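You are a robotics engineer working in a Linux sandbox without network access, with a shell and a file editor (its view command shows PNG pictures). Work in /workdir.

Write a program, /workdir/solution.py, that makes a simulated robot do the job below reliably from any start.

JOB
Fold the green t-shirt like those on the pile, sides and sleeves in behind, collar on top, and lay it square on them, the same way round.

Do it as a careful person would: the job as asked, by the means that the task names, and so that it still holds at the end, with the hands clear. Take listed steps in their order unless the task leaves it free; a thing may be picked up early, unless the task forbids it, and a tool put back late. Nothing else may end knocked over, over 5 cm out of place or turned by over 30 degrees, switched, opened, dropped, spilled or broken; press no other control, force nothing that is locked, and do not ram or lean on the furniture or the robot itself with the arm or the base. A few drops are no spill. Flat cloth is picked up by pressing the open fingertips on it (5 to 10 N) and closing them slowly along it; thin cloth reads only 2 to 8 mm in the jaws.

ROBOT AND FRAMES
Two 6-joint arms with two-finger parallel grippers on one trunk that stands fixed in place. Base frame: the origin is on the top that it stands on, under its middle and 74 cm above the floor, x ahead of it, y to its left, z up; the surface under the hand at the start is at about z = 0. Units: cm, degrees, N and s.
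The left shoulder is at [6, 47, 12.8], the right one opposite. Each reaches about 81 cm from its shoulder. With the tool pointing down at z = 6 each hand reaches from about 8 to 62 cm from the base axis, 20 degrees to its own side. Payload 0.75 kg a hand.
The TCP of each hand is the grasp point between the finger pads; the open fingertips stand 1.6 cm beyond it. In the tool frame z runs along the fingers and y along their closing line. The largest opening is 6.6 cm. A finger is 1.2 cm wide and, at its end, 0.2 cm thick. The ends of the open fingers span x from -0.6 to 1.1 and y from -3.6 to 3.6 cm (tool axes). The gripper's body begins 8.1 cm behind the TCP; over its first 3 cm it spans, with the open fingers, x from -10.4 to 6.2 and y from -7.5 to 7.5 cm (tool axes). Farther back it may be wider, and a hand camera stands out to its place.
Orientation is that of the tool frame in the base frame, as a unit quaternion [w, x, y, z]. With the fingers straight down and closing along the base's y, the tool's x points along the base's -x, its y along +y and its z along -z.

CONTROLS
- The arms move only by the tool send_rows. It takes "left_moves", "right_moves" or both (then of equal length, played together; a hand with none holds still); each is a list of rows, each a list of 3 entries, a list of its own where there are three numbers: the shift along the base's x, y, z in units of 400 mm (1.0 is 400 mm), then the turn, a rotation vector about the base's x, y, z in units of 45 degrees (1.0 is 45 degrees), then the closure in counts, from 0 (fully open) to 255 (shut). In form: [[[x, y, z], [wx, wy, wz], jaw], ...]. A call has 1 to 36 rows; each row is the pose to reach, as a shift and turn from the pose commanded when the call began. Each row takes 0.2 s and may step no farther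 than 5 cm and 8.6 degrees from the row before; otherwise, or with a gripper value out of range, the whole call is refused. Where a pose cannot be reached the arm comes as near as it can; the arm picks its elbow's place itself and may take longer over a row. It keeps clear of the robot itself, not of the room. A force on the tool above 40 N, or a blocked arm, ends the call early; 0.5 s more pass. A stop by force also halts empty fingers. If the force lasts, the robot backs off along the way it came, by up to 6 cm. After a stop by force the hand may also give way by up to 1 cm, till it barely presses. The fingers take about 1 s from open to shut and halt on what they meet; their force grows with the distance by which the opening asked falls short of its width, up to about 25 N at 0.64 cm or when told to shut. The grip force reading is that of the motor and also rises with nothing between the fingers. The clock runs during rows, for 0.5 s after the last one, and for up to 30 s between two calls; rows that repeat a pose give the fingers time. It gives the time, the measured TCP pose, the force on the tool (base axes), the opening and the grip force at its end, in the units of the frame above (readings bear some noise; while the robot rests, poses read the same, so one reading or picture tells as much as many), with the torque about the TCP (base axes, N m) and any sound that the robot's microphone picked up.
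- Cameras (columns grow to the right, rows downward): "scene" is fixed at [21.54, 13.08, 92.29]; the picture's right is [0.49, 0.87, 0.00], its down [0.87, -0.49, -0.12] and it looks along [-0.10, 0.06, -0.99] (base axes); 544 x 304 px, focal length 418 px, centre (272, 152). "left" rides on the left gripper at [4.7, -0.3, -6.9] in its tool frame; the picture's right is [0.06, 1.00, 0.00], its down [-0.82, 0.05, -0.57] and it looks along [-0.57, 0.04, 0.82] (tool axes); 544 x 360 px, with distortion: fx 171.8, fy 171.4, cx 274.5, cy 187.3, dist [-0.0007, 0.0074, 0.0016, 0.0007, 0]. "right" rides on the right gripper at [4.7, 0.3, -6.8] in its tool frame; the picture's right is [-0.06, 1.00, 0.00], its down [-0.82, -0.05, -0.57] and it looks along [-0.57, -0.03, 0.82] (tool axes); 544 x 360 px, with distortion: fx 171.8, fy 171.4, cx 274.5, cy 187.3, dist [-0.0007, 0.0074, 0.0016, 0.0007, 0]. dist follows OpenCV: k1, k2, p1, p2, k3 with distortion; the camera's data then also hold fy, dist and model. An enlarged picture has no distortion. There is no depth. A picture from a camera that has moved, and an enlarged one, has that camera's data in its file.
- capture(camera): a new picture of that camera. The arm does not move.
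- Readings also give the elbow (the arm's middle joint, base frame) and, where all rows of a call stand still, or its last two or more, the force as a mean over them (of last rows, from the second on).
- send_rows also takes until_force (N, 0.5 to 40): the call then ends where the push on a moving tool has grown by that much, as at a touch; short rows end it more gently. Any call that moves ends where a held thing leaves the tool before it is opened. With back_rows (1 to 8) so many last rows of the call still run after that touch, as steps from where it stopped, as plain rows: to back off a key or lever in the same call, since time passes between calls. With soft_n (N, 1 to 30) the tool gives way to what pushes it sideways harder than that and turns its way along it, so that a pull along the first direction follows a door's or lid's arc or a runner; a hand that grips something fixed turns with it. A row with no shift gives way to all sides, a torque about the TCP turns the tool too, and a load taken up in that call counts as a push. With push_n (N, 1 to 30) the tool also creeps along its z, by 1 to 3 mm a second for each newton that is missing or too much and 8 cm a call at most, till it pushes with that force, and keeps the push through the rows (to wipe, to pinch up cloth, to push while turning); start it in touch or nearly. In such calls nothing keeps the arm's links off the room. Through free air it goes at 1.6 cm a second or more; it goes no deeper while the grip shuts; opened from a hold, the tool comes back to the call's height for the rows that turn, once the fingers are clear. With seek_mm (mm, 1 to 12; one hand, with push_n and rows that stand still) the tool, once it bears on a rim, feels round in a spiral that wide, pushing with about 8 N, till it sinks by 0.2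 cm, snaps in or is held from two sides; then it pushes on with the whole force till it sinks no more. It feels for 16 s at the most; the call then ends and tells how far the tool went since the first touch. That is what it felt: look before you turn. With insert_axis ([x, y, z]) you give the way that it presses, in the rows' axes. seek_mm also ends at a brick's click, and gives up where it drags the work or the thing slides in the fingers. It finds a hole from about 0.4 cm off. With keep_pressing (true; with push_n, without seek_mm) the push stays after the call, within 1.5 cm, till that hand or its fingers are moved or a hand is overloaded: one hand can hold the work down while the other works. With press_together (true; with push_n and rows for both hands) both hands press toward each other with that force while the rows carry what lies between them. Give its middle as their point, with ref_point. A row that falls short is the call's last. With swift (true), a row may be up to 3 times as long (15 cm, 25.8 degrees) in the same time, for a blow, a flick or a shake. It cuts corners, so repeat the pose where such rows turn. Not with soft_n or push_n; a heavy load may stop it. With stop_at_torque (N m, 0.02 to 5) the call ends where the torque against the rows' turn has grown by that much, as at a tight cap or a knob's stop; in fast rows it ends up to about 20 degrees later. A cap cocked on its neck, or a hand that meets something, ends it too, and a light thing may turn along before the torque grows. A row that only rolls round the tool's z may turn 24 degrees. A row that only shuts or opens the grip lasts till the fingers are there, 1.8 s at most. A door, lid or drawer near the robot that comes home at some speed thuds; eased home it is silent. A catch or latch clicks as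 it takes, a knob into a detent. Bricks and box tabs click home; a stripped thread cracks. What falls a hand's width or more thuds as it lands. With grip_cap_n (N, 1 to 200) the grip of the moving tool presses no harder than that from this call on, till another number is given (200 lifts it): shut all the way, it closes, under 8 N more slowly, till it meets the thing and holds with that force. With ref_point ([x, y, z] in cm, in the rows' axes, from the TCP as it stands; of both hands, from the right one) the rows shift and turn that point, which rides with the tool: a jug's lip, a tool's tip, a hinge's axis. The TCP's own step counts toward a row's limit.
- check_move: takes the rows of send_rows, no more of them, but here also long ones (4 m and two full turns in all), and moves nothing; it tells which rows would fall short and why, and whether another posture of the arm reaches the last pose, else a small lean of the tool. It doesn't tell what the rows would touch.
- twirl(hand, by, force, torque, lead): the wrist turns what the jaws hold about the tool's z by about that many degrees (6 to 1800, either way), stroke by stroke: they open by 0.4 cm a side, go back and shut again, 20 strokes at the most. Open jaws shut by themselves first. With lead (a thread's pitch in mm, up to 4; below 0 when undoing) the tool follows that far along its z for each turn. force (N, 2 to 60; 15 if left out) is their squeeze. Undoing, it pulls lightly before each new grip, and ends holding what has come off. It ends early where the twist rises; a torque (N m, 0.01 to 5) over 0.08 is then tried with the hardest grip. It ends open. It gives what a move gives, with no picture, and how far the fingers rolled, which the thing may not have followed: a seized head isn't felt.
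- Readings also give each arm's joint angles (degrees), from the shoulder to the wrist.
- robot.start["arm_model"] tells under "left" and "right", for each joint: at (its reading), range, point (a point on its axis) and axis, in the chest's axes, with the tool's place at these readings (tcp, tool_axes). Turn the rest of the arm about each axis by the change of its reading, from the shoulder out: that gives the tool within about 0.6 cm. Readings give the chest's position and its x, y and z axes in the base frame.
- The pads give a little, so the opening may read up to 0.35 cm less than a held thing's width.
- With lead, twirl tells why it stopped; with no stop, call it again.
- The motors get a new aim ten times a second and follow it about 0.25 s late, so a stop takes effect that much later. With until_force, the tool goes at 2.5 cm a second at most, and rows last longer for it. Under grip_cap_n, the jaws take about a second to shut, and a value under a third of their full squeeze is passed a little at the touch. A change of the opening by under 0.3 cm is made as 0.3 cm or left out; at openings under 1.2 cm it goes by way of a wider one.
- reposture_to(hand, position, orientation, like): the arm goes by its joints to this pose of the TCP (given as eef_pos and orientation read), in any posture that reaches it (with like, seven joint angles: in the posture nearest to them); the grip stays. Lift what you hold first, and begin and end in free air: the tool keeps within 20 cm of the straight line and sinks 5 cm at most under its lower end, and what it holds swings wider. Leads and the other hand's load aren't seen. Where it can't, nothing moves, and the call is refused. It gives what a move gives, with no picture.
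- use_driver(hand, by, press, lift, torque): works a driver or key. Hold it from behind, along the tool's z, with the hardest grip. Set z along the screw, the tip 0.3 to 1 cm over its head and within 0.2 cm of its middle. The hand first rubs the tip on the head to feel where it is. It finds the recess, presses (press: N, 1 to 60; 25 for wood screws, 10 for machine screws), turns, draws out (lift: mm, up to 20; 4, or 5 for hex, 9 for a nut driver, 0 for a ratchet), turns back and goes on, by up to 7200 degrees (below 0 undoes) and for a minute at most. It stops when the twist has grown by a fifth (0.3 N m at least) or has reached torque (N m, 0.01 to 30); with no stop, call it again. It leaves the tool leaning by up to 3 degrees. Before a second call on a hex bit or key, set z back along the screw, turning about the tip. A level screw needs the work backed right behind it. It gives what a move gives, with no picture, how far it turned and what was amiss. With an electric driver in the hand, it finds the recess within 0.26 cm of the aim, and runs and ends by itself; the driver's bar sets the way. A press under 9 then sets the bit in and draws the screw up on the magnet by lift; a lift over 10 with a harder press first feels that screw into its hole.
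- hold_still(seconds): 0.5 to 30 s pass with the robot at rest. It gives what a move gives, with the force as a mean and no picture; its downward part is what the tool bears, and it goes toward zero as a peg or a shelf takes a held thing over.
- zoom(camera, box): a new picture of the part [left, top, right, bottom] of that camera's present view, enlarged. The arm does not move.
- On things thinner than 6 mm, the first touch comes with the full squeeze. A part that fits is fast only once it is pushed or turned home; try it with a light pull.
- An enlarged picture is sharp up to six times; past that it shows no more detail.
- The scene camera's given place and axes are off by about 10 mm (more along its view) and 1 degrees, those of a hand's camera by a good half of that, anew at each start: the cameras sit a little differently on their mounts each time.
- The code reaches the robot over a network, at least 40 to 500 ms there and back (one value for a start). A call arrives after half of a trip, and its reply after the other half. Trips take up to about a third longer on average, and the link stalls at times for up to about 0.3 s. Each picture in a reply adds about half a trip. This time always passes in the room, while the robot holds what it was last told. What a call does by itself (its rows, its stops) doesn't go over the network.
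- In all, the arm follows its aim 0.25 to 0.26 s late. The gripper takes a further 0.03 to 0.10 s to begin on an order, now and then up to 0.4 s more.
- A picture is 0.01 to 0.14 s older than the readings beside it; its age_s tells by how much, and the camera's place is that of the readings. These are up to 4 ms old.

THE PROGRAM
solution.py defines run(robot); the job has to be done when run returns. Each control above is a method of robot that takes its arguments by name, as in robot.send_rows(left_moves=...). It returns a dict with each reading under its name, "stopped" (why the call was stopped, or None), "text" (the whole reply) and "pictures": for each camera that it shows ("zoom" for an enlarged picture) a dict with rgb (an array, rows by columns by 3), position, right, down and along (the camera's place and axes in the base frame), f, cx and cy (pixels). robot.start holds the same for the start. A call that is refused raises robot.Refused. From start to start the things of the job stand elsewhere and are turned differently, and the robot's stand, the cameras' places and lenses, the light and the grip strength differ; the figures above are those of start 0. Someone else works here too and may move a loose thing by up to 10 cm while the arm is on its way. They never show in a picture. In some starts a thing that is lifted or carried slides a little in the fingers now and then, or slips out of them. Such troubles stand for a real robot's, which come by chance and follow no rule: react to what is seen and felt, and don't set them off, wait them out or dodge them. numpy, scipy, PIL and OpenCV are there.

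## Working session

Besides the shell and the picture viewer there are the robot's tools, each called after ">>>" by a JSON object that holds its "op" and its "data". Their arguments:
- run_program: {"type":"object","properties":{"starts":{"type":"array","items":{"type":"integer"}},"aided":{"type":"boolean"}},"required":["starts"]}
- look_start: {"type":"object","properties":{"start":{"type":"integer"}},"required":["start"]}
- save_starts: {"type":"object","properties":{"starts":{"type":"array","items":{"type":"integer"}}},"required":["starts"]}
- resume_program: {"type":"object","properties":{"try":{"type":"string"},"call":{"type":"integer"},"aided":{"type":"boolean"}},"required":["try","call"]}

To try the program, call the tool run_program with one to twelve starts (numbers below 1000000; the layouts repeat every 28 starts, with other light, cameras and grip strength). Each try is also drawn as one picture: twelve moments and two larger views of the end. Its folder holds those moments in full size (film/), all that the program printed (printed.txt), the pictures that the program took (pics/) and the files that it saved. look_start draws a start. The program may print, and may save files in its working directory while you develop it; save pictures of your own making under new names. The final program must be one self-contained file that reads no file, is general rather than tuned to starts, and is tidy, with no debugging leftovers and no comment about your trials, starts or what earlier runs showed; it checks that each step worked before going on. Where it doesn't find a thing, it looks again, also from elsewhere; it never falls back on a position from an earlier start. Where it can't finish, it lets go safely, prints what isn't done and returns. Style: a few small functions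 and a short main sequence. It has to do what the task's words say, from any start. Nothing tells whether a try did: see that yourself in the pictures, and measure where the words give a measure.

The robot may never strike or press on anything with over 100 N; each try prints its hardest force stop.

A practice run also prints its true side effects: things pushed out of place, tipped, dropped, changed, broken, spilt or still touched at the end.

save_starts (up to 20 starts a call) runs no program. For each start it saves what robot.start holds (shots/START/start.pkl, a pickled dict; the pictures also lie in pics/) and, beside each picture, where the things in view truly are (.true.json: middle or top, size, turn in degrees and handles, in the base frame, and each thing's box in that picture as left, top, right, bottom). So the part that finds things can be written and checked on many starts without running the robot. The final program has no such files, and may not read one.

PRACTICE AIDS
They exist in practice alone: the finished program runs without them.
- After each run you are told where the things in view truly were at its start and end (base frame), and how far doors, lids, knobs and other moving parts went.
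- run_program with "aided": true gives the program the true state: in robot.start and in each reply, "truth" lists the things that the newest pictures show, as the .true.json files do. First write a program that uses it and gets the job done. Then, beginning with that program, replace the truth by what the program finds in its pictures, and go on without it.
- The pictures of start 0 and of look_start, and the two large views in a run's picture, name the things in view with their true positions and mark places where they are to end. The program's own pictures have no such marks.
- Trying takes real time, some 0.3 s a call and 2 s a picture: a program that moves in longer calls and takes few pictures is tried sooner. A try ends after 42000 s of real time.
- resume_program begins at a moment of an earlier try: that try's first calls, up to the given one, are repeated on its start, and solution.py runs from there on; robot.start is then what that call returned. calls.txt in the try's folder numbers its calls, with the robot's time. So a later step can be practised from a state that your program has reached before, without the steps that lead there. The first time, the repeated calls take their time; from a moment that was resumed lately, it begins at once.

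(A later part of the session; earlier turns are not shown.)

```bash
cd /workdir; cat src/e_steps.py
```

```text
# ---------------------------------------------------------------- the steps

def both(x, z, y, span, lean=0, **options):
    """A leg that holds the cloth between the hands, which lean away from their shoulders."""
    leg = dict(options)
    for hand, side in zip(HANDS, (1, -1)):
        xy = np.array([x, y + side * span / 2])
        leg[hand] = pose(xy, z, -90 * side, lean, bearing(xy - SHOULDER[hand][:2]))
    return leg


def take_sleeve(arms, near):
    """The left hand takes the sleeve that sticks out of the heap, or that it has let go near a place."""
    for _ in range(4):
        view, (tip, out) = survey(arms, lambda v: find_tip(v, near), 'left', (16, 14), z=1.5)
        if pinch(arms, view, {'left': (tip - 2.5 * out, bearing(-out), 0)}, FULL_OPENING, (0.15, 2)):
            arms.move({'left': shifted(arms.aim['left'], (4, 0), 16)}, {'left': pose((24, 10), 39, -40)})
            return
    raise Failed('the sleeve could not be picked up')


def lay_in_line(arms, shake_up):
    """Hangs the shirt from the left hand and draws it out along the table; to shake it up, heaps it first."""
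    def legs(*poses):
        return [{'left': pose(p, *p[2:])} for p in poses]

    if shake_up:
        arms.move(*legs((36, 40, 24, -90), (33, 20, 22, -60), (26, 16, 12, -20), (28, 24, 7, -20), (26, 14, 39, -40)))
    arms.move(*legs((44, -7, 56, -55)), {'rows': 4})
    snap(arms, 'scene', 'hang') #DBG
    arms.move(*legs((43, 2, 50, -62), (41, 15, 45, -70), (39.5, 28, 38, -80), (38, 39, 30, -85),
                    (38, 50, 19, -90), (38, 59, 3.4, -90)))


def take_hem(arms):
    """The right hand takes the hem near the corner that hangs lowest from the held sleeve."""
    for attempt in range(5):
        lay_in_line(arms, shake_up=attempt > 0)
        try:
            view, (corner, along) = survey(arms, lambda v: find_hem(v, arms.at('left')[:2]), 'right', (34, 10))
            spot = corner + HEM_FLAP * along - 1.7 * left_of(along)
            if pinch(arms, view, {'right': (spot, bearing(along) - 90, 0)}, NARROW, (0.2, 0.58)):
                return
        except Failed as trouble:
            say('NOTE', trouble, getattr(find_hem, 'last', '')) #DBG
            print('Laying the shirt out again:', trouble)
            park(arms, 'right')
    raise Failed('the hem could not be picked up')


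def spread(arms):
    """Hangs the shirt between sleeve and hem, draws it flat and lets go of the sleeve."""
    arms.move(both(40, 16.5, 26, DIAGONAL - 2), both(51.5, 35, 14, DIAGONAL - 1, 35), {'rows': 2},
              both(42, 25.5, 13, DIAGONAL - 0.5, 10), both(30, 14.5, 10, DIAGONAL),
              {'left': pose(SLEEVE_SPREAD, 2.4, -90), 'right': pose(np.subtract(SLEEVE_SPREAD, (0, DIAGONAL)), 8, 90)})
    release(arms, ['left'])
    arms.move({'left': pose((24, 40), 20, -90)}, {'left': PARK['left']})


def take_shoulder(arms):
    """The left hand takes the shoulder on the side where the right one holds the hem."""
    for _ in range(3):
        view, (neck, along) = survey(arms, find_shoulder, 'left', (34, 15))
        spot = neck + SHOULDER_FLAP * along - 1.5 * left_of(along)
        span = np.linalg.norm(spot - view.expected_offset('left', spot) - arms.at('right')[:2])
        say('NOTE span', span.round(1)) #DBG
        if span < SIDE - 8.5:
            raise Failed('the shirt is not spread out')
        if pinch(arms, view, {'left': (spot, wrap(bearing(along) + 45) - 135, 0)}, NARROW, (0.2, 0.8)):
            return
    raise Failed('the shoulder could not be picked up')


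def fold_sides(arms, pile_cells):
    """Hangs the shirt by one fold line and lays it down in an S beside the pile, so that both sides lie behind."""
    up = heading(STRIP_BEARING)
    across = left_of(up)
    clear = (pile_cells @ across + np.where(pile_cells[:, 0] < STRIP_X + 6, 6.5, 3)).max()
    corner = np.array([STRIP_X, max(STRIP_Y, (clear - STRIP_X * across[0]) / across[1])])

    def leg(aside, height, share=0, back=0, span=SIDE, lean=0, **options):
        """Both hands so far aside of the fold line and so high, plus a share of the width for each."""
        for hand, end in zip(HANDS, (1, -1)):
            xy = corner + (SIDE / 2 + end * span / 2 - back) * up + (aside + share * WIDTH[hand]) * across
            options[hand] = pose(xy, height + max(share, 0) * WIDTH[hand], STRIP_BEARING - 90 * (1 + end),
                                 lean * (hand == 'right'), STRIP_BEARING + 90)
        return options

    arms.move(leg(6, 23, span=SIDE - 4), leg(1, 43, span=SIDE - 1), leg(-10, 43, back=3), {'rows': 3}, trust=0)
    snap(arms, 'scene', 'sidehang') #DBG
    arms.move(leg(-9, 35.5, back=3), leg(10, 28.5), leg(-4, 1.9, 1, step=3), leg(0, 0.6, 1, step=3),
              leg(0, 2.5, 0.5, lean=30, step=3), leg(0, 2.9, 0.15, lean=30, step=3),
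              leg(0, 1.4, lean=30, step=2), trust=0)
    release(arms, HANDS, NARROW)
    park(arms, *HANDS)


def trail(length, height):
    """How far behind the hands the end of a cloth of this length lies that they drag at this height."""
    lying = np.linspace(0.01, length - height, 200)
    sag = FRICTION * lying
    i = np.argmin(abs(lying + np.sqrt(height ** 2 + 2 * height * sag) - length))
    return lying[i] + sag[i] * np.arccosh(1 + height / sag[i])


def drop_poses(places, pile):
    """Poses with the fingertips just over the pile, the left hand reaching round the robot's post."""
    turn = bearing(pile.up)
    return cleared({'left': pose(places['left'], PILE_TOP + DROP, turn - 102, 38, turn - 105),
                    'right': pose(places['right'], PILE_TOP + DROP, turn + 80, 22, turn + 180)})[0]


def line(poses, up):
    """Gives legs that lie so far ahead of these poses and so much higher."""
    return lambda ahead, z, step=3: dict(step=step, **{h: shifted(p, ahead * up, z) for h, p in poses.items()})


def midway(poses):
    return np.mean([p[:2] for p in poses.values()], 0)


def apart(poses, span):
    """These poses, moved along the line between them till they are span cm apart."""
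    across = unit((poses['left'] - poses['right'])[:2])
    return {h: np.r_[midway(poses) + side * span / 2 * across, poses[h][2:]] for h, side in zip(HANDS, (1, -1))}


def swung(poses, angle, shift, pivot=0):
    """These poses, turned about a pivot that is given from their middle, and then shifted."""
    centre = midway(poses) + pivot
    return {h: np.r_[centre + shift + turned(p[:2] - centre, angle), p[2], p[3] + angle, turned(p[4:], angle)]
            for h, p in poses.items()}


def off_the_base(pile, middle):
    """A small shift away from the right arm's base, where that is close to a pile with this middle."""
    axes, half = np.array([pile.up, left_of(pile.up)]), np.array([pile.length, pile.width]) / 2
    base = axes @ (SHOULDER['right'][:2] - middle)
    away = (np.clip(base, -half, half) - base) @ axes
    return np.interp(np.linalg.norm(away) - BASE_RADIUS, [0, 1.5, 4], [1.2, 0.5, 0]) * unit(away)


def hover_over_pile(arms, view, pile, sides):
    """Finds the poses in which the hands are to end, so far to the left of the pile's middle line."""
    across = left_of(pile.up)
    places = {h: pile.middle - 3 * pile.up + s * across for h, s in sides.items()}
    arms.set_jaws(HANDS, WIDE, now=False)
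    arms.move({'left': pose((26, -2), 20, -100), 'right': pose((28, -32), 20, 70)})
    drops = line_up(arms, view, places, lambda read: drop_poses(read, pile), [5], doubt=0.3)
    say('DROPS', {h: p.round(1).tolist() for h, p in drops.items()}, sides, strain(drops).max().round(2)) #DBG
    arms.move({h: shifted(p, (8, 0), 10) for h, p in drops.items()})
    shift = off_the_base(pile, pile.middle + drops['right'][:2] - places['right']) + LEAD_ASIDE * across
    say('NOTE shift', (shift @ pile.up).round(2), (shift @ across).round(2)) #DBG
    return swung(drops, LEAD_TURN + LEAD_SHARE * bearing(pile.up), shift + (3 - FOLD_BACK) * pile.up)


def take_strip(arms, sides):
    """Both hands pinch all plies of the strip on its cross fold, so far to the left of its middle line."""
    for force, thinnest, ahead in (7, 0.45, 0), (8, 0.4, RIDGE), (9, 0.28, RIDGE), (10, 0.15, RIDGE):
        view, strip = survey(arms, find_strip, 'left', (30, 15), z=1)
        wanted = {h: (strip.middle + ahead * strip.up + s * left_of(strip.up), bearing(strip.up) - 90 * np.sign(s), 28)
                  for h, s in sides.items()}
        grips = pinch(arms, view, wanted, WIDE, (thinnest, 2), force, above=1.5, even=0.8)
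        if grips:
            return {h: np.r_[p[:2], arms.at(h)[2] - 0.4, p[3:]] for h, p in grips.items()}, strip
    raise Failed('the strip could not be picked up')


def follow_pile(arms, drops, pile, before):
    """Legs on the line to the drop poses, which move along with the top of the pile if that has been pushed."""
    push = find_push(before, View(arms.picture('scene'), 'pile', before.z), pile.middle)
    say('NOTE push', push.round(1)) #DBG
    push *= np.interp(np.linalg.norm(push / [1, 1, 4]), [0.7, 1.5, 3, 4], [0, 0.7, 0.7, 1])
    return line(swung(drops, push[2], push[:2], FOLD_BACK * pile.up), turned(pile.up, push[2]))


def before_pile(drops, pile):
    """Poses on the line to the drop poses, as far in front of the pile as the left hand reaches."""
    for room in (5, 4, 3, 2):
        front = {h: shifted(p, (FOLD_BACK + pile.length / 2 + room) * pile.up, LOW - p[2]) for h, p in drops.items()}
        if np.linalg.norm(front['left'][:2] - SHOULDER['left'][:2]) < LEFT_REACH:
            break
    return front


def curl_hem(arms, grips, strip, goal, limit):
    """Lifts the strip's middle, draws the hem up and goes back over it; both ends stay down and keep the sides in.

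    Returns the way that the collar then faces: up to a limit, so that the shirt slides a little backward to its goal.
    """
    stroke = trail(HANG, LOW) + CURL
    out = np.clip(goal[0] + stroke, *PEEL_X) - midway(grips)[0]
    way = goal - midway(grips) - (out - stroke) * strip.up
    turn = max(min(bearing(way) + 90 + CRAB, limit) - bearing(strip.up), 0)
    for ahead, z, angle in (0.35 * out, 0.55 * LOW, 0), (out, LOW, turn + 7), (out - stroke, LOW, turn):
        arms.move(line(swung(grips, angle, 0), strip.up)(ahead, z), level=True)
        if z == LOW: snap(arms, 'scene', 'lifted' if ahead == out else 'flipped') #DBG
    return bearing(strip.up) + turn


def slide_to_pile(arms, grips, strip, drops, pile):
    """Slides the shirt sideways on its curled hem, and turns it round the pile's corner."""
    front, corner = before_pile(drops, pile), pile.width / 2 * left_of(pile.up)
    facing = curl_hem(arms, grips, strip, midway(front), min(20, bearing(pile.up) + 42))
    say('NOTE facing', np.round(facing), bearing(pile.up).round()) #DBG
    arms.move(swung(front, max(facing - bearing(pile.up), 0), 0, corner), level=True)
    snap(arms, 'scene', 'slid') #DBG
    arms.move(front, level=True)


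def draw_onto_pile(arms, drops, pile, before):
    """Draws both halves over the pile's edge till the hem is on top, then lays the fold down and lets go."""
    def leg(height):
        return over(HANG - trail(HANG, height), height - DROP)

    arms.robot.label = 'front' #DBG
    over = follow_pile(arms, drops, pile, before)
    arms.move(over(FOLD_BACK + 6, RIDE - DROP), level=True)
    snap(arms, 'scene', 'edge') #DBG
    arms.move(leg(RIDE), level=True)
    arms.robot.label = 'ride' #DBG
    over = follow_pile(arms, drops, pile, before)
    arms.move(leg(7), over(0, 0), level=True)
    arms.move(over(0, 0))
    snap(arms, 'scene', 'placed') #DBG
    release(arms, HANDS, 3, back=8)
    arms.move({h: shifted(arms.aim[h], (14, 0), 7) for h in HANDS},
              {'left': pose((30, 14), 26, -60), 'right': pose((36, -38), 24, 40)})
    park(arms, *HANDS)


def fold_lengthwise(arms):
    """Makes a strip of the shirt, beside the pile and front up; begins anew where a step fails."""
    view, pile = survey(arms, find_pile, 'right', (16, -22), 'pile', PILE_TOP - 0.6)
    park(arms, 'right')
    sleeve = None
    for _ in range(ROUNDS):
        try:
            take_sleeve(arms, sleeve)
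            take_hem(arms)
            sleeve = SLEEVE_SPREAD
            spread(arms)
            take_shoulder(arms)
            sleeve = None
            fold_sides(arms, GRID[view.patch] - view.expected_offset('right', pile.middle))
            strip = survey(arms, find_strip, 'left', (30, 15), z=1)[1]
            say('STRIP', strip) #DBG
            if abs(strip.width - pile.width) > 4 or strip.sticks_out > 3.5:
                raise Failed('the sides are not folded in')
            return strip
        except Failed as trouble:
            say('NOTE anew:', trouble); snap(arms, 'scene', 'anew') #DBG
            print('Beginning anew:', trouble)
            if arms.holding == {'left'}:
                sleeve = arms.at('left')[:2]
            let_go(arms)
    raise Failed('the sides of the shirt are not folded in')


def lay_on_pile(arms, strip):
    """Folds the strip across on its way onto the pile."""
    before = View(arms.picture('scene'), 'pile', PILE_TOP - 0.6)
    view, pile = survey(arms, find_pile, 'right', (16, -22), 'pile', before.z)
    say('PILE', pile) #DBG
    half = strip.width / 2 - INSET
    end = pile.middle - FOLD_BACK * pile.up - view.expected_offset('right', pile.middle)
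    room = next((r for r in np.arange(half, 3, -0.25)
                 if np.linalg.norm(end - r * left_of(pile.up) - SHOULDER['right'][:2]) > BASE_RADIUS + 5), 3)
    sides = {'left': half, 'right': -room}
    drops = hover_over_pile(arms, view, pile, sides)
    park(arms, *HANDS)
    grips, strip = take_strip(arms, sides)
    span = np.linalg.norm((grips['left'] - grips['right'])[:2]) - SLACK
    slide_to_pile(arms, apart(grips, span), strip, apart(drops, span), pile)
    draw_onto_pile(arms, apart(drops, span), pile, before)
    return pile


def check_result(arms, pile):
    """The shirt has to be of the pile's size, point the same way and cover it."""
    view, shirt = survey(arms, lambda v: find_folded(v, pile), 'right', pile.middle, z=PILE_TOP + 1.5)
    uncovered = clearance(~view.patch)[largest_patch(view.patch | view.layer(view.picture['pile']))].max()
    say('RESULT', shirt, wrap(bearing(shirt.up) - bearing(pile.up)).round(), uncovered) #DBG
    if max(abs(shirt.length - pile.length), abs(shirt.width - pile.width), shirt.sticks_out + 0.5) > 2.5:
        raise Failed('the shirt is on the pile, but not folded to its size')
    if uncovered > 3 or abs(wrap(bearing(shirt.up) - bearing(pile.up))) > 10:
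        raise Failed('the shirt does not lie square on the pile')
    print(f'The shirt lies on the pile, folded to {shirt.length:.1f} by {shirt.width:.1f} cm.')


def run(robot):
    arms = Arms(robot)
    try:
        park(arms, *HANDS)
        for hand in HANDS:
            arms.picture(hand)      # finds each camera's place from its open fingertips
        pile = lay_on_pile(arms, fold_lengthwise(arms))
        snap(arms, 'scene', 'end') #DBG
        check_result(arms, pile)
    except (Failed, robot.Refused) as trouble:
        say('FAILED', trouble); snap(arms, 'scene', 'failed') #DBG
        print('Not done:', trouble)
        with suppress(Failed, robot.Refused):
            let_go(arms)
        arms.set_jaws(HANDS, FULL_OPENING)
```

```bash
cd /workdir; cat src/b_vision.py src/c_find.py
```

```text
# ---------------------------------------------------------------- pictures

def colour_masks(rgb):
    """The shirt, the pile, the print's red roof and the dark robot, with the table taken as white."""
    colours = cv2.GaussianBlur(rgb, (3, 3), 0).astype(np.float32) + 6
    palest = colours.min(2)
    white = np.median(colours[palest >= np.percentile(palest[::4, ::4], 92)], 0)
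    r, g, b = cv2.split(colours / white)
    shirt, pile = (g > 1.17 * r) & (g > 1.05 * b), (r > 1.5 * b) & (r > g)
    light = np.maximum(r, g)
    return dict(shirt=shirt, pile=pile, roof=(r > 1.7 * g) & (r > 1.7 * b), light=light,
                dark=(light < 0.4) & ~shirt & ~pile)


def project(picture, points):
    d = points - picture['position']
    depth = np.maximum(d @ picture['along'], 1e-3)
    return (picture['cx'] + picture['f'] * (d @ picture['right']) / depth,
            picture['cy'] + picture.get('fy', picture['f']) * (d @ picture['down']) / depth)


def rays(picture, u, v):
    return (np.outer((u - picture['cx']) / picture['f'], picture['right']) + picture['along']
            + np.outer((v - picture['cy']) / picture.get('fy', picture['f']), picture['down']))


def fingertips(opening):
    return np.array([FINGERTIP * [1, s, 1] + [0, s * opening / 2, 0] for s in (-1, 1)])


def mount_error(picture, at, opening):
    """How far a hand's camera sits from its given place (tool axes), by where the fingertips show."""
    turn, tips = rotation(at), fingertips(opening)
    u, v = project(picture, at[:3] + turn.apply(tips))
    top, found = int(v.mean()) - 30, []
    grey, cloth = picture['light'], picture['shirt']
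    for side, left in ((1, int(u.mean()) - 110), (-1, int(u.mean()) + 5)):
        box = np.s_[top:top + 85, left:left + 105]
        low, high = np.percentile(grey[box], [5, 85])
        dark = (grey[box] < low + 0.4 * (high - low)) & ~cloth[box]
        count, labels = cv2.connectedComponents(
            cv2.morphologyEx(dark.astype(np.uint8), cv2.MORPH_OPEN, np.ones((3, 3))))
        if count < 2:
            return None
        rows, columns = np.nonzero(labels == np.bincount(labels[-12:].ravel(), minlength=count)[1:].argmax() + 1)
        outermost = side * columns - 1.2 * rows
        corner = outermost > outermost.max() - 1
        found.append([columns[corner].mean() + left, rows[corner].mean() + top])
    sight = turn.inv().apply(rays(picture, *np.transpose(found)))
    across = np.eye(3) - np.einsum('ni,nj->nij', sight, sight) / (sight ** 2).sum(1)[:, None, None]
    error = (np.linalg.solve(across.sum(0), np.einsum('nij,nj->i', across, tips))
             - turn.inv().apply(picture['position'] - at[:3]))
    return error if np.linalg.norm(error) < 2.4 else None


def hidden_by_robot(picture):
    """Pixels that show the dark robot, or lie where the camera's own fingers are."""
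    width = 21 if 'tips' in picture else 5
    hidden = cv2.morphologyEx(picture['dark'].astype(np.uint8), cv2.MORPH_OPEN, np.ones((width, width)))
    if 'tips' in picture:
        u, v = project(picture, picture['tips'])
        rows, columns = np.indices(hidden.shape)
        below, aside = rows - v.mean(), abs(columns - u.mean()) - abs(u[1] - u[0]) / 2
        hidden |= (below > 0.1 * aside - 5) & (aside > 0.25 * below - 4)
    return cv2.dilate(hidden, np.ones((5, 5))) > 0


def sample(layer, points):
    return map_coordinates(layer.astype(float), ((points - ORIGIN) / CELL).T, order=1, mode='nearest')


def clearance(mask):
    """The distance of each cell from the nearest one outside the mask."""
    return cv2.distanceTransform(mask.astype(np.uint8), cv2.DIST_L2, 5) * CELL


def largest_patch(mask, convex=False):
    """The largest patch of a mask, with its holes filled."""
    contours, _ = cv2.findContours(mask.astype(np.uint8), cv2.RETR_EXTERNAL, cv2.CHAIN_APPROX_NONE)
    largest = [cv2.convexHull(c) if convex else c for c in sorted(contours, key=cv2.contourArea)[-1:]]
    return cv2.drawContours(np.zeros(mask.shape, np.uint8), largest, -1, 1, -1) > 0


class View:
    """A top view of the shirt or the pile, with the parts that the camera could not see."""

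    def __init__(self, picture, thing='shirt', z=0.5, offsets=None):
        self.picture, self.thing, self.z = picture, thing, z
        self.pixels = project(picture, np.dstack([GRID, np.full(GRID.shape[:2], z)]))
        self.hidden = self.layer(hidden_by_robot(picture), outside=1)
        self.coloured = self.layer(picture[thing])
        self.patch = largest_patch(self.coloured | self.layer(picture['roof']) & (clearance(~self.coloured) < 3),
                                   convex=thing == 'pile')
        holes = (self.patch & ~self.coloured & (clearance(self.patch) > 1)).astype(np.uint8)
        self.plain = self.patch & ~largest_patch(cv2.morphologyEx(holes, cv2.MORPH_OPEN, np.ones((5, 5))))
        self.offsets = [] if offsets is None else offsets

    def layer(self, mask, outside=0):
        u, v = (np.clip(c, -9, 1e4).astype(np.float32) for c in self.pixels)
        return cv2.remap(mask.astype(np.float32), u, v, cv2.INTER_LINEAR, borderValue=outside) > 0.5

    def outline(self):
        """Evenly spaced points round the cloth, anticlockwise."""
        if self.patch.sum() * CELL ** 2 < 60:
            raise Hidden(f'the {self.thing} is not in view')
        contours, _ = cv2.findContours(self.patch.astype(np.uint8), cv2.RETR_EXTERNAL, cv2.CHAIN_APPROX_NONE)
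        points = ORIGIN + CELL * contours[0][:, 0, ::-1]
        points = sum(np.roll(points, k, 0) for k in range(-2, 3)) / 5
        way = np.r_[0, np.cumsum(np.linalg.norm(np.diff(points, axis=0), axis=1))]
        return np.column_stack([np.interp(np.arange(0, way[-1], CELL), way, c) for c in points.T])

    def shows(self, points):
        """Which of these points lie clear of everything hidden."""
        return sample(clearance(~self.hidden), points) > 0.8

    def require(self, points, share=0.9):
        if self.shows(points).sum() <= share * len(points):
            raise Hidden(f'the {self.thing} is partly hidden')

    def expected_offset(self, hand, xy):
        """What to take from a place in this view to get the hand's reading there."""
        weights = [(1 if h == hand else 0.3) / (np.sum((at - xy) ** 2) + 100) for h, at, _ in self.offsets]
        return np.average([o for _, _, o in self.offsets], 0, weights) if weights else np.zeros(2)


def rough_offset(view, close, centre, expected, search):
    """The shift, up to search cm from the expected one, that lays a close view best on a wider one."""
    reach, half = int(search / CELL), int(14 / CELL)
    wide = np.where(view.hidden, 0, np.where(view.plain, 1, -1))
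    near = np.where(close.hidden, 0, np.where(close.coloured, 1, -1)) * np.exp(-((GRID - centre) ** 2).sum(2) / 98)

    def cut(layer, middle, size):
        i, j = np.round((middle - ORIGIN) / CELL).astype(int) + 2 * size
        return np.pad(layer, 2 * size)[i - size:i + size, j - size:j + size].astype(np.float32)

    near = cut(near, centre, half)
    score = cv2.matchTemplate(cut(wide, centre + expected, half + reach), near, cv2.TM_CCORR) / max(abs(near).sum(), 1)
    shifts = CELL * (np.dstack(np.indices(score.shape)) - reach)
    best = np.unravel_index(np.argmax(score - 0.25 * (shifts ** 2).sum(2) / search ** 2), score.shape)
    return expected + shifts[best]


def register(view, picture, expected, search):
    """The place of a hand's fingertips in a view less their read place, and likewise the lean of its fingers."""
    pivot = picture['tips'].mean(0)
    close = View(picture, view.thing, view.z)
    start = np.r_[rough_offset(view, close, pivot[:2], expected, search), 0, 0, 0, 0]
    cloth = cv2.medianBlur(picture[view.thing].astype(np.uint8), 5)
    v, u = np.nonzero((cv2.morphologyEx(cloth, cv2.MORPH_GRADIENT, np.ones((3, 3))) > 0) & ~hidden_by_robot(picture))
    sight = rays(picture, u[::5], v[::5])
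    distance = cv2.GaussianBlur(clearance(~view.plain) - clearance(view.plain) + CELL * (view.plain - 0.5), (0, 0), 1)

    def spots(error):
        turn = Rotation.from_rotvec(error[3:], degrees=True)
        camera, turned = pivot + error[:3] + turn.apply(picture['position'] - pivot), turn.apply(sight)
        return camera[:2] + turned[:, :2] * (view.z - camera[2]) / np.minimum(turned[:, 2:], -1e-3)

    def misfit(error):
        off = sample(distance, spots(error)) / (0.35 + 0.005 * spread ** 2)
        return np.r_[0.5 * off / np.sqrt(1 + off ** 2), (error - start) / [1, 1, 0.4, 2.5, 2.5, 1.5]]

    spread = np.linalg.norm(spots(start) - start[:2] - pivot[:2], axis=1)
    used = (spread < 20) & (sample(clearance(~view.hidden), spots(start)) > 1) & (sample(distance, spots(start)) > -2.5)
    if used.sum() < 20:
        return start[:2], np.zeros(2)
    sight, spread = sight[used], spread[used]
    fit = least_squares(misfit, start, x_scale=[1, 1, 1, 4, 4, 4], max_nfev=20)
    register.last = fit.x, spots(fit.x), start[:2] #DBG
    return fit.x[:2], left_of(fit.x[3:5])


# ---------------------------------------------------------------- places on the cloth

def stretch(outline, index, first, last):
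    """The part of an outline from first to last cm beyond one of its points."""
    steps = np.arange(round(first / CELL), round(last / CELL), 1 if last > first else -1)
    return outline[(index + steps) % len(outline)]


def fit_line(points):
    """The middle and direction of a row of points, and how far they stray from straight."""
    middle = points.mean(0)
    direction = np.linalg.svd(points - middle, full_matrices=False)[2][0]
    direction *= np.sign(direction @ (points[-1] - points[0]))
    return middle, direction, abs((points - middle) @ left_of(direction)).max()


def bends(outline):
    """By how many degrees an outline turns left at each of its points."""
    span = int(2 / CELL)
    before, after = outline - np.roll(outline, span, 0), np.roll(outline, -span, 0) - outline
    return wrap(bearing(after.T) - bearing(before.T))


def find_tip(view, near=None):
    """The point that sticks out farthest on the side of a place, or else of the robot, and the way it points."""
    outline, middle = view.outline(), GRID[view.patch].mean(0)
    view.require(outline, 0.7)
    out, towards = outline - middle, 180 if near is None else bearing(near - middle)
    side = abs(wrap(bearing(out.T) - towards)) < 50
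    index = np.argmax(np.linalg.norm(out, axis=1) * side)
    view.require(outline[side], 0.75 if np.linalg.norm(out[index]) > SLEEVE_OUT else 0.95)
    view.require(stretch(outline, index, -4, 4))
    return outline[index], unit(out[index])


def find_hem(view, sleeve):
    """The hem's corner, farthest from the held sleeve, and the hem's direction from there."""
    outline = view.outline()
    length = np.linalg.norm(outline - sleeve, axis=1)
    index = np.argmax(length + 0.05 * np.minimum(bends(outline), 80))
    view.require(stretch(outline, index, -10, 10))
    middle, along, crooked = fit_line(stretch(outline, index, -1, -8))
    side_middle, side, _ = fit_line(stretch(outline, index, 1, 5))
    angle = wrap(bearing(along) - bearing(side))
    find_hem.last = length[index], angle, crooked, bearing(along) #DBG
    doubt = np.clip(50.5 - length[index], 0, 2) / 2       # a corner that lies short may be folded under
    if length[index] < 45 or abs(angle - 92) > 25 - 13 * doubt or crooked > 0.5 - 0.2 * doubt or bearing(along) > 142:
        raise Failed('the hem does not lie flat')
    return middle + along * ((side_middle - middle) @ left_of(side)) / (along @ left_of(side)), along


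def find_print(view):
    """The middle of the printed house and the direction of its roof, which points to the collar."""
    depth = clearance(view.patch)
    roof = largest_patch((depth > 1.2) & view.layer(view.picture['roof']))
    near = clearance(~roof) < 6.5
    wall = largest_patch((depth > 0.5) & near & ~view.coloured & ~roof)
    if roof.sum() * CELL ** 2 < 3 or wall.sum() * CELL ** 2 < 10:
        view.require(view.outline(), 0.97)
        raise Failed(f'the print on the {view.thing} does not show')
    return GRID[roof | wall].mean(0), unit(GRID[roof].mean(0) - GRID[wall].mean(0))


def find_shoulder(view):
    """Where the collar meets the shoulder seam on the wearer's left, and the seam's direction."""
    outline = view.outline()
    house, up = find_print(view)
    guess = house + 15.5 * up - 5.8 * left_of(up)
    score = bends(outline) - np.sum((outline - guess) ** 2, 1)
    index = np.argmax(score)
    view.require(stretch(outline, index, -10, 10))
    middle, along, crooked = fit_line(stretch(outline, index, -1.5, -9.5))
    neck = fit_line(stretch(outline, index, 1, 10))[1]
    find_shoulder.last = score[index], wrap(bearing(along) - bearing(up)), crooked, wrap(bearing(neck) - bearing(up)),np.linalg.norm(outline[index]-guess) #DBG
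    if score[index] < 20 or crooked > 0.8 or abs(wrap(bearing(neck) - bearing(up) - 90)) > 30:
        raise Failed('the shoulder does not lie flat')
    return middle + along * ((outline[index] - middle) @ along), along


def fit_sides(points, centre, up):
    """The direction of two long edges on either side of a centre, and how far to its left each of them lies."""
    for _ in range(3):
        along, across = (points - centre) @ up, (points - centre) @ left_of(up)
        edges = [across < -3, across > 3]
        if min(edge.sum() for edge in edges) < 10:
            raise Hidden('the edges of the cloth do not show')
        up = unit(up + np.mean([np.polyfit(along[edge], across[edge], 1)[0] for edge in edges]) * left_of(up))
    return up, np.array([np.median((points[edge] - centre) @ left_of(up)) for edge in edges])


def find_oblong(view, up):
    """The middle, lengthwise direction, length and width of a folded garment, and how far it sticks out of them."""
    outline, centre = view.outline(), GRID[view.patch].mean(0)
    for _ in range(2):
        along = (outline - centre) @ up
        up, sides = fit_sides(outline[abs(along) < 0.36 * np.ptp(along)], centre, up)
    along, across = (outline - centre) @ up, (outline - centre) @ left_of(up) - sides.mean()
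    inner = along[abs(across) < 0.4 * np.ptp(sides)]
    ends = np.array([np.percentile(inner[inner < 0], 30), np.percentile(inner[inner > 0], 85)])
    beyond = np.maximum(abs(along - ends.mean()) - np.ptp(ends) / 2, abs(across) - np.ptp(sides) / 2)
    return Oblong(centre + ends.mean() * up + sides.mean() * left_of(up), up, np.ptp(ends), np.ptp(sides), beyond.max())


def find_strip(view):
    """The shirt with its sides folded in, with the middle of the cross fold as its middle."""
    house, up = find_print(view)
    outline = view.outline()
    for _ in range(2):
        fold = house - (FOLD_AT - PRINT_AT) * up
        edges = outline[abs((outline - fold) @ up - 2) < 14]
        view.require(edges, 0.75)
        up, sides = fit_sides(edges[view.shows(edges)], fold, up)
    middle = fold + sides.mean() * left_of(up)
    beyond = abs((outline - middle) @ left_of(up)) - np.ptp(sides) / 2
    return Oblong(middle, up, np.ptp(outline @ up), np.ptp(sides), beyond.max())


def find_folded(view, pile):
    """The shirt on the pile; where it seems too small, a part of it may be hidden."""
    shirt = find_oblong(view, find_print(view)[1])
    view.require(view.outline(), 0.9 if shirt.length < pile.length - 1 or shirt.width < pile.width - 2.5 else 0.6)
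    return shirt


def find_pile(view):
    """The pile; a dark edge may be its shadow, so that only matters where its shape is odd."""
    pile = find_oblong(view, find_print(view)[1])
    filled = view.patch.sum() * CELL ** 2 / (pile.length * pile.width)
    if filled < 0.93 or abs(pile.width / pile.length - 0.875) > 0.04:
        view.require(view.outline())
    return pile


def find_push(before, view, centre):
    """By how much the top of the pile has shifted, and turned about a centre, between two views of one camera."""
    def top(v):
        return v.coloured & ~v.layer(v.picture['roof'])

    def bare(v):
        return clearance(~v.hidden & ~v.layer(v.picture['shirt'])) > 1

    def misfit(push):
        places = centre + turned(edge - centre - push[:2], -push[2])
        off = np.where(sample(known, places) > 0.5, sample(distance, places) / 0.4, 0.5)
        return np.r_[off / np.sqrt(1 + off ** 2), push / [3, 3, 10]]

    solid = cv2.morphologyEx(top(view).astype(np.uint8), cv2.MORPH_OPEN, np.ones((3, 3)))
    edge = GRID[(solid > 0) & (clearance(solid) < 1.1 * CELL) & bare(view)]
    known, old = bare(before), top(before)
    distance = cv2.GaussianBlur(clearance(~old) - clearance(old) + CELL * old, (0, 0), 1)
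    if len(edge) * CELL < 15:
        return np.zeros(3)
    guess = min(np.mgrid[-10:11, -10:11, -21:22:7].reshape(3, -1).T, key=lambda push: np.sum(misfit(push) ** 2))
    fit = least_squares(misfit, guess + 0.01, x_scale=[1, 1, 4])
    find_push.last = len(edge) * CELL, np.mean(abs(fit.fun[:-3]) < 0.7), np.mean(abs(misfit(np.zeros(3))[:-3]) < 0.7) #DBG
    return fit.x if np.mean(abs(fit.fun[:-3]) < 0.7) > 0.7 else np.zeros(3)


def find_rim(view, pile):
    """How far the cloth reaches out from a pile's middle lines, to the front, left and right; nan where hidden."""
    steps, rim = np.arange(5, 19, CELL), []
    for out, way, span in (0, 90, (-7, 7)), (90, 0, (3, 9)), (-90, 0, (3, 9)):
        starts = pile.middle + np.outer(np.linspace(*span, 25), turned(pile.up, way))
        lines = starts[:, None] + np.outer(steps, turned(pile.up, out))
        last = ((sample(view.coloured, lines.reshape(-1, 2)) > 0.5).reshape(25, -1) * steps).argmax(1)
        rim.append(np.where(view.shows(lines[np.arange(25), last]) & (last > 0), steps[last], np.nan))
    return np.array(rim)


def find_overhang(view, pile, rim):
    """How far the shirt's collar end lies ahead of a pile's rim and to the left of it; nan where that is hidden."""
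    front, left, right = [np.nanmedian(edge) if np.isfinite(edge).sum() > 6 else np.nan
                          for edge in find_rim(view, pile) - rim]
    find_overhang.last = front, left, right #DBG
    aside = [a for a in (left - SHOULDER_SPARE, SHOULDER_SPARE - right) if abs(a) < 6]
    return front, np.mean(aside) if aside else np.nan
```

```bash
cd /workdir; cat src/d_motion.py; cat /tmp/o2.py
```

```text
# ---------------------------------------------------------------- moving

def rows_needed(start, goal, step, turn):
    shift = np.linalg.norm((goal - start)[:, :3], axis=1)
    angle = np.maximum(np.degrees((rotation(goal) * rotation(start).inv()).magnitude()), abs(goal - start)[:, 3])
    return max(1, int(np.ceil(max(shift.max() / step, angle.max() / turn))))


def tcp(p):
    return p[:3] - rotation(p).apply([0, 0, TCP_TO_TIPS])


class Arms:
    """Both arms. A leg of a move is a dict with a pose for each moving hand, and maybe step or rows."""

    def __init__(self, robot):
        self.robot, self.reading = robot, robot.start
        self.aim = {hand: read_pose(robot.start, hand) for hand in HANDS}
        self.closure = dict.fromkeys(HANDS, 0)
        self.droop = dict.fromkeys(HANDS, 0)
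        self.mount = dict.fromkeys(HANDS)
        self.holding, self.scene_offsets = set(), []

    def at(self, hand):
        return read_pose(self.reading, hand, self.aim[hand][3])

    def opening(self, hand):
        return self.reading[hand + '_gripper_width']

    def plan(self, legs, pace=1):
        hands = [h for h in HANDS if any(h in leg for leg in legs)]
        track = [np.array([self.aim[h] for h in hands])]
        goal, change, fast = track[0], None, max(pace, 1)
        for leg in legs:
            start, goal = goal, np.array([leg.get(h, p) for h, p in zip(hands, goal)])
            count = max(leg.get('rows', 1), rows_needed(start, goal, leg.get('step', 4.6 * pace), 7.8 * fast))
            for row in np.linspace(start, goal, count + 1)[1:]:
                row, change = cleared(dict(zip(hands, row)), self.aim, change)
                STRAINS.append((strain({**self.aim, **row}).max(), stage(), row, change)) #DBG
                if strain({**self.aim, **row}).max() > 3:
                    raise Failed('there is no room for the arms')
                row = np.array(list(row.values()))
                track += list(np.linspace(track[-1], row, rows_needed(track[-1], row, 4.7 * pace, 8.4 * fast) + 1)[1:])
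        return [dict(zip(hands, row)) for row in track[1:]]

    def moves(self, rows):
        def entry(hand, p):
            shift, turn = tcp(p) - tcp(self.aim[hand]), rotation(p) * rotation(self.aim[hand]).inv()
            return [(shift / 40).tolist(), (turn.as_rotvec(degrees=True) / 45).tolist(), self.closure[hand]]

        return {h + '_moves': [entry(h, row[h]) for row in rows] for h in rows[0]}

    def can(self, *legs):
        """Whether the arms reach these legs and keep clear of the robot."""
        rows = self.plan(legs, pace=3)
        return 'fall short' not in self.robot.check_move(**self.moves(rows[-36:]))['text']

    def levelled(self, rows):
        """The rows, raised by how much more the soft arms will droop there, by their weight and friction."""
        before, raised = dict(self.droop), []
        for last, row in zip([self.aim] + rows, rows):
            for hand, p in row.items():
                reach = np.linalg.norm(p[:2] - SHOULDER[hand][:2])
                rising = np.sign(posture(hand, p)[3] - posture(hand, last[hand])[3])
                droop = reach * (ARM_SAG * reach + SHOULDER_LAG * rising)
                self.droop[hand] += np.clip(droop - self.droop[hand], -1.1, 1.1)
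            raised.append({h: shifted(p, z=self.droop[h] - before[h]) for h, p in row.items()})
        return raised

    def move(self, *legs, trust=0.6, level=False):
        """Plays the legs. The soft arms trail; trust is the share of that which later moves make up for.

        A level move goes in short stages, which keep the hands at their height.
        """
        pace, batch = (0.78, 4) if level else (1, 36)
        rows = self.plan(legs, pace)
        for _ in range(8 + 2 * len(rows) // batch):
            moves = self.moves(self.levelled(rows[:batch]) if level else rows[:batch])
            self.robot.last = rows[:batch][-1] #DBG
            self.reading = self.robot.send_rows(**moves)
            short = re.search(r'as far as the arm can: row (\d+)', self.reading['text'])
            done = int(short[1]) if short else batch
            self.aim.update(rows[:done][-1])
            share = 1 if short or self.reading['stopped'] else 0.8 if level else trust * (done >= len(rows))
            self.aim.update({h: self.aim[h] + share * (self.at(h) - self.aim[h]) for h in rows[0]})
            lost = {h for h in self.holding if self.opening(h) < 0.05}
            self.holding -= lost
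            if lost or self.reading['stopped']:
                raise Failed('the cloth slipped from the fingers' if lost else self.reading['stopped'])
            if done >= len(rows):
                return
            rows = self.plan(rows[done:], pace)
        raise Failed('the arms do not get there')

    def set_jaws(self, hands, opening, now=True):
        """Opens or shuts the fingers, at once or during the next move."""
        self.holding -= set(hands)
        self.closure.update(dict.fromkeys(hands, round(255 * (1 - opening / FULL_OPENING))))
        if now:
            self.reading = self.robot.send_rows(**self.moves([{h: self.aim[h] for h in hands}]))

    def press_and_shut(self, hands, force):
        """Presses the fingertips straight down and shuts them."""
        moves = self.moves([{h: self.aim[h] for h in hands}] * 8)
        for rows in moves.values():
            rows[-1][2] = 255
        self.reading = self.robot.send_rows(**moves, push_n=force, insert_axis=[0, 0, -1])
        self.closure.update(dict.fromkeys(hands, 255))
        self.droop.update(dict.fromkeys(hands, 0))
        self.aim.update({h: self.at(h) for h in hands})

    def picture(self, camera):
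        picture = dict(self.robot.capture(camera=camera)['pictures'][camera])
        picture.update(colour_masks(picture['rgb']))
        if camera in HANDS:
            at, opening = self.at(camera), self.opening(camera)
            if self.mount[camera] is None and opening > 4:
                self.mount[camera] = mount_error(picture, at, opening)
            if self.mount[camera] is not None:
                picture['position'] = picture['position'] + rotation(at).apply(self.mount[camera])
            picture['tips'] = at[:3] + rotation(at).apply(fingertips(opening))
        return picture


def park(arms, *hands):
    """Takes open hands up and out of the scene camera's way."""
    arms.set_jaws(hands, FULL_OPENING, now=False)
    up = {h: shifted(arms.aim[h], (max(0, 20 - arms.aim[h][0]) / 2, 0), max(0, 18 - arms.aim[h][2])) for h in hands}
    arms.move(up, {h: PARK[h] for h in hands})


def overlook(hand, spot):
    """A pose from which the hand's camera sees a spot from high up."""
    x, side = np.clip(spot[0] - 4, 4, 36), np.sign(SHOULDER[hand][1])
    nearest = abs(SHOULDER[hand][1]) - np.sqrt(36 ** 2 - (x - SHOULDER[hand][0]) ** 2)
    return pose((x, side * max(side * spot[1], nearest, 15)), 38.5, 0, np.clip(10 - 1.3 * spot[0], 0, 10), 180)


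def survey(arms, find, hand, spot, thing='shirt', z=0.5):
    """A view and what is found in it: the scene camera's or, where that is blocked, a hand's."""
    view = View(arms.picture('scene'), thing, z, arms.scene_offsets)
    for aside in (0, -7, 7, -14):
        try:
            return view, find(view)
        except Hidden:
            seen = GRID[view.patch]
            spot = seen.mean(0) if len(seen) * CELL ** 2 > 150 else spot
        arms.set_jaws([hand], FULL_OPENING, now=False)
        arms.move({hand: shifted(arms.aim[hand], z=max(0, 18 - arms.aim[hand][2]))},
                  {hand: overlook(hand, np.add(spot, (aside, 0)))})
        view = View(arms.picture(hand), thing, z)
    return view, find(view)


def level_grips(xy, yaw, lean):
    """Poses with both fingertips on the table at xy, those nearest to the wanted yaw and lean first."""
    options = [(turn, tilt) for turn in range(-60, 61, 10) for tilt in range(-36, 49, 4)]
    for turn, tilt in sorted(options, key=lambda o: 1.2 * abs(o[0]) + abs(o[1] - lean)):
        p = pose(xy, 0, yaw + turn, tilt, yaw + turn)
        lowest_edge = rotation(p).apply([0.25 + 0.85 * np.clip(tilt / 6, -1, 1), 0, 0])
        yield shifted(p, -lowest_edge[:2], -lowest_edge[2])


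def choose_grips(arms, grips):
    """For each hand the best grip that it can come down to, next to the hand before it."""
    chosen = {}
    for hand, grip in grips.items():
        for p in level_grips(*grip):
            heights = [{h: shifted(q, z=z) for h, q in {**chosen, hand: p}.items()} for z in (2, -1)]
            if all(strain(poses).max() < 0.3 for poses in heights) and arms.can(*heights):
                chosen[hand] = p
                break
        else:
            raise Failed(f'the {hand} hand cannot get there')
    return chosen


def evened(p, lean):
    """A pose that puts both fingertips equally low, for a hand that leans so much more than it reads."""
    closing = unit(rotation(p).apply([0, 1, 0])[:2])
    return np.r_[p[:4], p[4:] - np.clip(lean @ closing, -6, 6) * closing]


def line_up(arms, view, places, choose, heights=(7, 3), doubt=0.5, even=0):
    """Hovers over places in a view and returns the poses that meet them; choose gives poses for places as read.

    Doubt is the share of what two hands' pictures differ by along the cloth that is taken for their own error,
    and even the share of a tilt between the fingertips that is made up for.
    """
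    offsets = {h: view.expected_offset(h, xy) for h, xy in places.items()}
    for height, search in zip(heights, (7 if view.offsets else 11, 3)):
        poses = choose({h: xy - offsets[h] for h, xy in places.items()})
        far = any(np.linalg.norm((arms.aim[h] - p)[:2]) > 12 for h, p in poses.items())
        arms.move(*[{h: shifted(p, z=z) for h, p in poses.items()} for z in [height + 8] * far + [height]])
        found, leans = {}, {}
        for h in places:
            found[h], leans[h] = register(view, arms.picture(h), offsets[h], search)
        for h in places: say('REG', h, height, found[h].round(1), leans[h].round(1)) #DBG
        if len(places) == 2:
            way = left_of(unit(places['left'] - places['right']))
            error = doubt * ((found['left'] - found['right']) @ way) * way
            found = {'left': found['left'] - error / 2, 'right': found['right'] + error / 2}
        poses, offsets = {h: shifted(p, offsets[h] - found[h]) for h, p in poses.items()}, found
    view.offsets += [(h, xy, offsets[h]) for h, xy in places.items()]
    return {h: evened(p, even * leans[h]) for h, p in poses.items()}


def pinch(arms, view, grips, opening, thickness, force=6, above=1.0, even=0):
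    """Picks the cloth up at places in a view; grips gives each hand's place, yaw and lean.

    Where a grip is not within the wanted thickness, the hands let go again and get out of the way.
    """
    arms.set_jaws(grips, opening, now=False)
    poses = line_up(arms, view, {h: grip[0] for h, grip in grips.items()},
                    lambda read: choose_grips(arms, {h: (xy, *grips[h][1:]) for h, xy in read.items()}), even=even)
    arms.move({'step': 1, **{h: shifted(p, z=above) for h, p in poses.items()}})
    arms.press_and_shut(grips, force)
    say('GRASP', {h: (p.round(1).tolist(), (arms.at(h) - p)[:3].round(1).tolist(), arms.opening(h)) for h, p in poses.items()}) #DBG
    if all(thickness[0] <= arms.opening(h) <= thickness[1] for h in grips):
        arms.holding |= set(grips)
        return poses
    release(arms, grips, opening)
    park(arms, *grips)
    return None


def release(arms, hands, opening=FULL_OPENING, back=4):
    """Opens the fingers and draws them out of the cloth, back along themselves and up."""
    arms.set_jaws(hands, opening)
    arms.move({h: shifted(arms.aim[h] - np.r_[rotation(arms.aim[h]).apply([0, 0, back]), 0, 0, 0], z=8.5 - back)
               for h in hands})


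def let_go(arms):
    """Sets down what the hands hold on the free part of the table, and parks them."""
    shut = [h for h in HANDS if arms.closure[h] == 255]
    arms.holding.clear()
    if shut:
        arms.move({h: np.r_[np.maximum(arms.aim[h][:2], (16, 0)), 5, arms.aim[h][3], 0, 0] for h in shut})
        release(arms, shut)
    park(arms, *HANDS)
import sys,pickle,glob,numpy as np,importlib.util,itertools
spec=importlib.util.spec_from_file_location('s','/tmp/dev_build.py'); S=importlib.util.module_from_spec(spec); spec.loader.exec_module(S)
from types import SimpleNamespace
def load(f):
    d=pickle.load(open(f,'rb')); p=dict(d['pic']); p.update(S.colour_masks(p['rgb'])); return d,p
def thing(d,n): return ([x for x in d['truth'] or [] if n in x['name']] or [None])[0]
P=pickle.load(open('/workdir/dev/piles.pkl','rb')); data=[]
for r in sorted(glob.glob('/workdir/runs/02[012]_*')):
    s=int(r.split('start')[-1]); fb=sorted(glob.glob(r+'/*_layonpile_scene.pkl')+glob.glob(r+'/*layonpile.survey_scene.pkl'))
    fp=sorted(glob.glob(r+'/*_placed_scene.pkl'))
    if not fb or not fp or s in (98,154): continue
    d0,p0=load(fb[0]); before=S.View(p0,'pile',3.5); y=thing(d0,'yellow') or P.get(s%28)
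    if not y: continue
    up=S.heading(y['yaw']+90); c=np.array(y['centre'][:2])
    try: pile=S.find_pile(before)
    except S.Failed: pile=S.Oblong(c+[1,1],up,23.6,20.8,0)
    d,p=load(fp[-1]); g=thing(d,'green'); loc=lambda q:np.array([(np.array(q[:2])-c)@up,(np.array(q[:2])-c)@S.left_of(up)])
    C=np.array([loc(q) for q in g['corners']]); F=C[C[:,0]>0]; n=loc(g['neck'])
    data.append((r[14:],before,pile,{z:S.View(p,'shirt',z) for z in (4,4.5,5)},F[:,1].max()-10.75,-F[:,1].min()-10.75,n))
def rim(view,pile,band,q):
    steps,res=np.arange(5,19,.25),[]
    for out,way,span in (0,90,(-7,7)),(90,0,band),(-90,0,band):
        starts=pile.middle+np.outer(np.linspace(*span,25),S.turned(pile.up,way)); lines=starts[:,None]+np.outer(steps,S.turned(pile.up,out))
        last=((S.sample(view.coloured,lines.reshape(-1,2))>.5).reshape(25,-1)*steps).argmax(1)
        seen=steps[last][view.shows(lines[np.arange(25),last])&(last>(0 if out==0 else 6))]
        res.append(np.percentile(seen,q if out else 50) if len(seen)>4 else np.nan)
    return np.array(res)
for z,band,q in itertools.product((4,4.5,5),((3,9),(5,9.5),(6,10),(7,10.5)),(50,75)):
    rows=[]
    for name,before,pile,V,L,R,n in data:
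        a=rim(before,pile,(3,9),50); a[1:]=np.where(np.isnan(a[1:]),pile.width-a[:0:-1],a[1:])
        o=rim(V[z],pile,band,q)-a; rows.append([*o,L,R,*n])
    A=np.array(rows); eL=A[:,1]-A[:,3]; eR=A[:,2]-A[:,4]
    sp=np.nanmean((A[:,1]+A[:,2])/2)
    import warnings; warnings.simplefilter('ignore')
    est=np.nanmean([A[:,1]-sp,sp-A[:,2]],0); t=(A[:,3]-A[:,4])/2
    print(z,band,q,'nL %d nR %d'%(np.isfinite(eL).sum(),np.isfinite(eR).sum()),'L err %.2f %.2f R err %.2f %.2f spare %.2f | est-true %.2f %.2f slope %.2f'%(np.nanmean(eL),np.nanstd(eL),np.nanmean(eR),np.nanstd(eR),sp,np.nanmean(est-t),np.nanstd(est-t),np.polyfit(est[np.isfinite(est)],t[np.isfinite(est)],1)[0]),'front %.2f'%np.nanmean(A[:,5]-A[:,0]))
print('true L,R mean',A[:,3].mean(),A[:,4].mean(),'sd t',t.std(), 'half width sd',((A[:,3]+A[:,4])/2).std())
```

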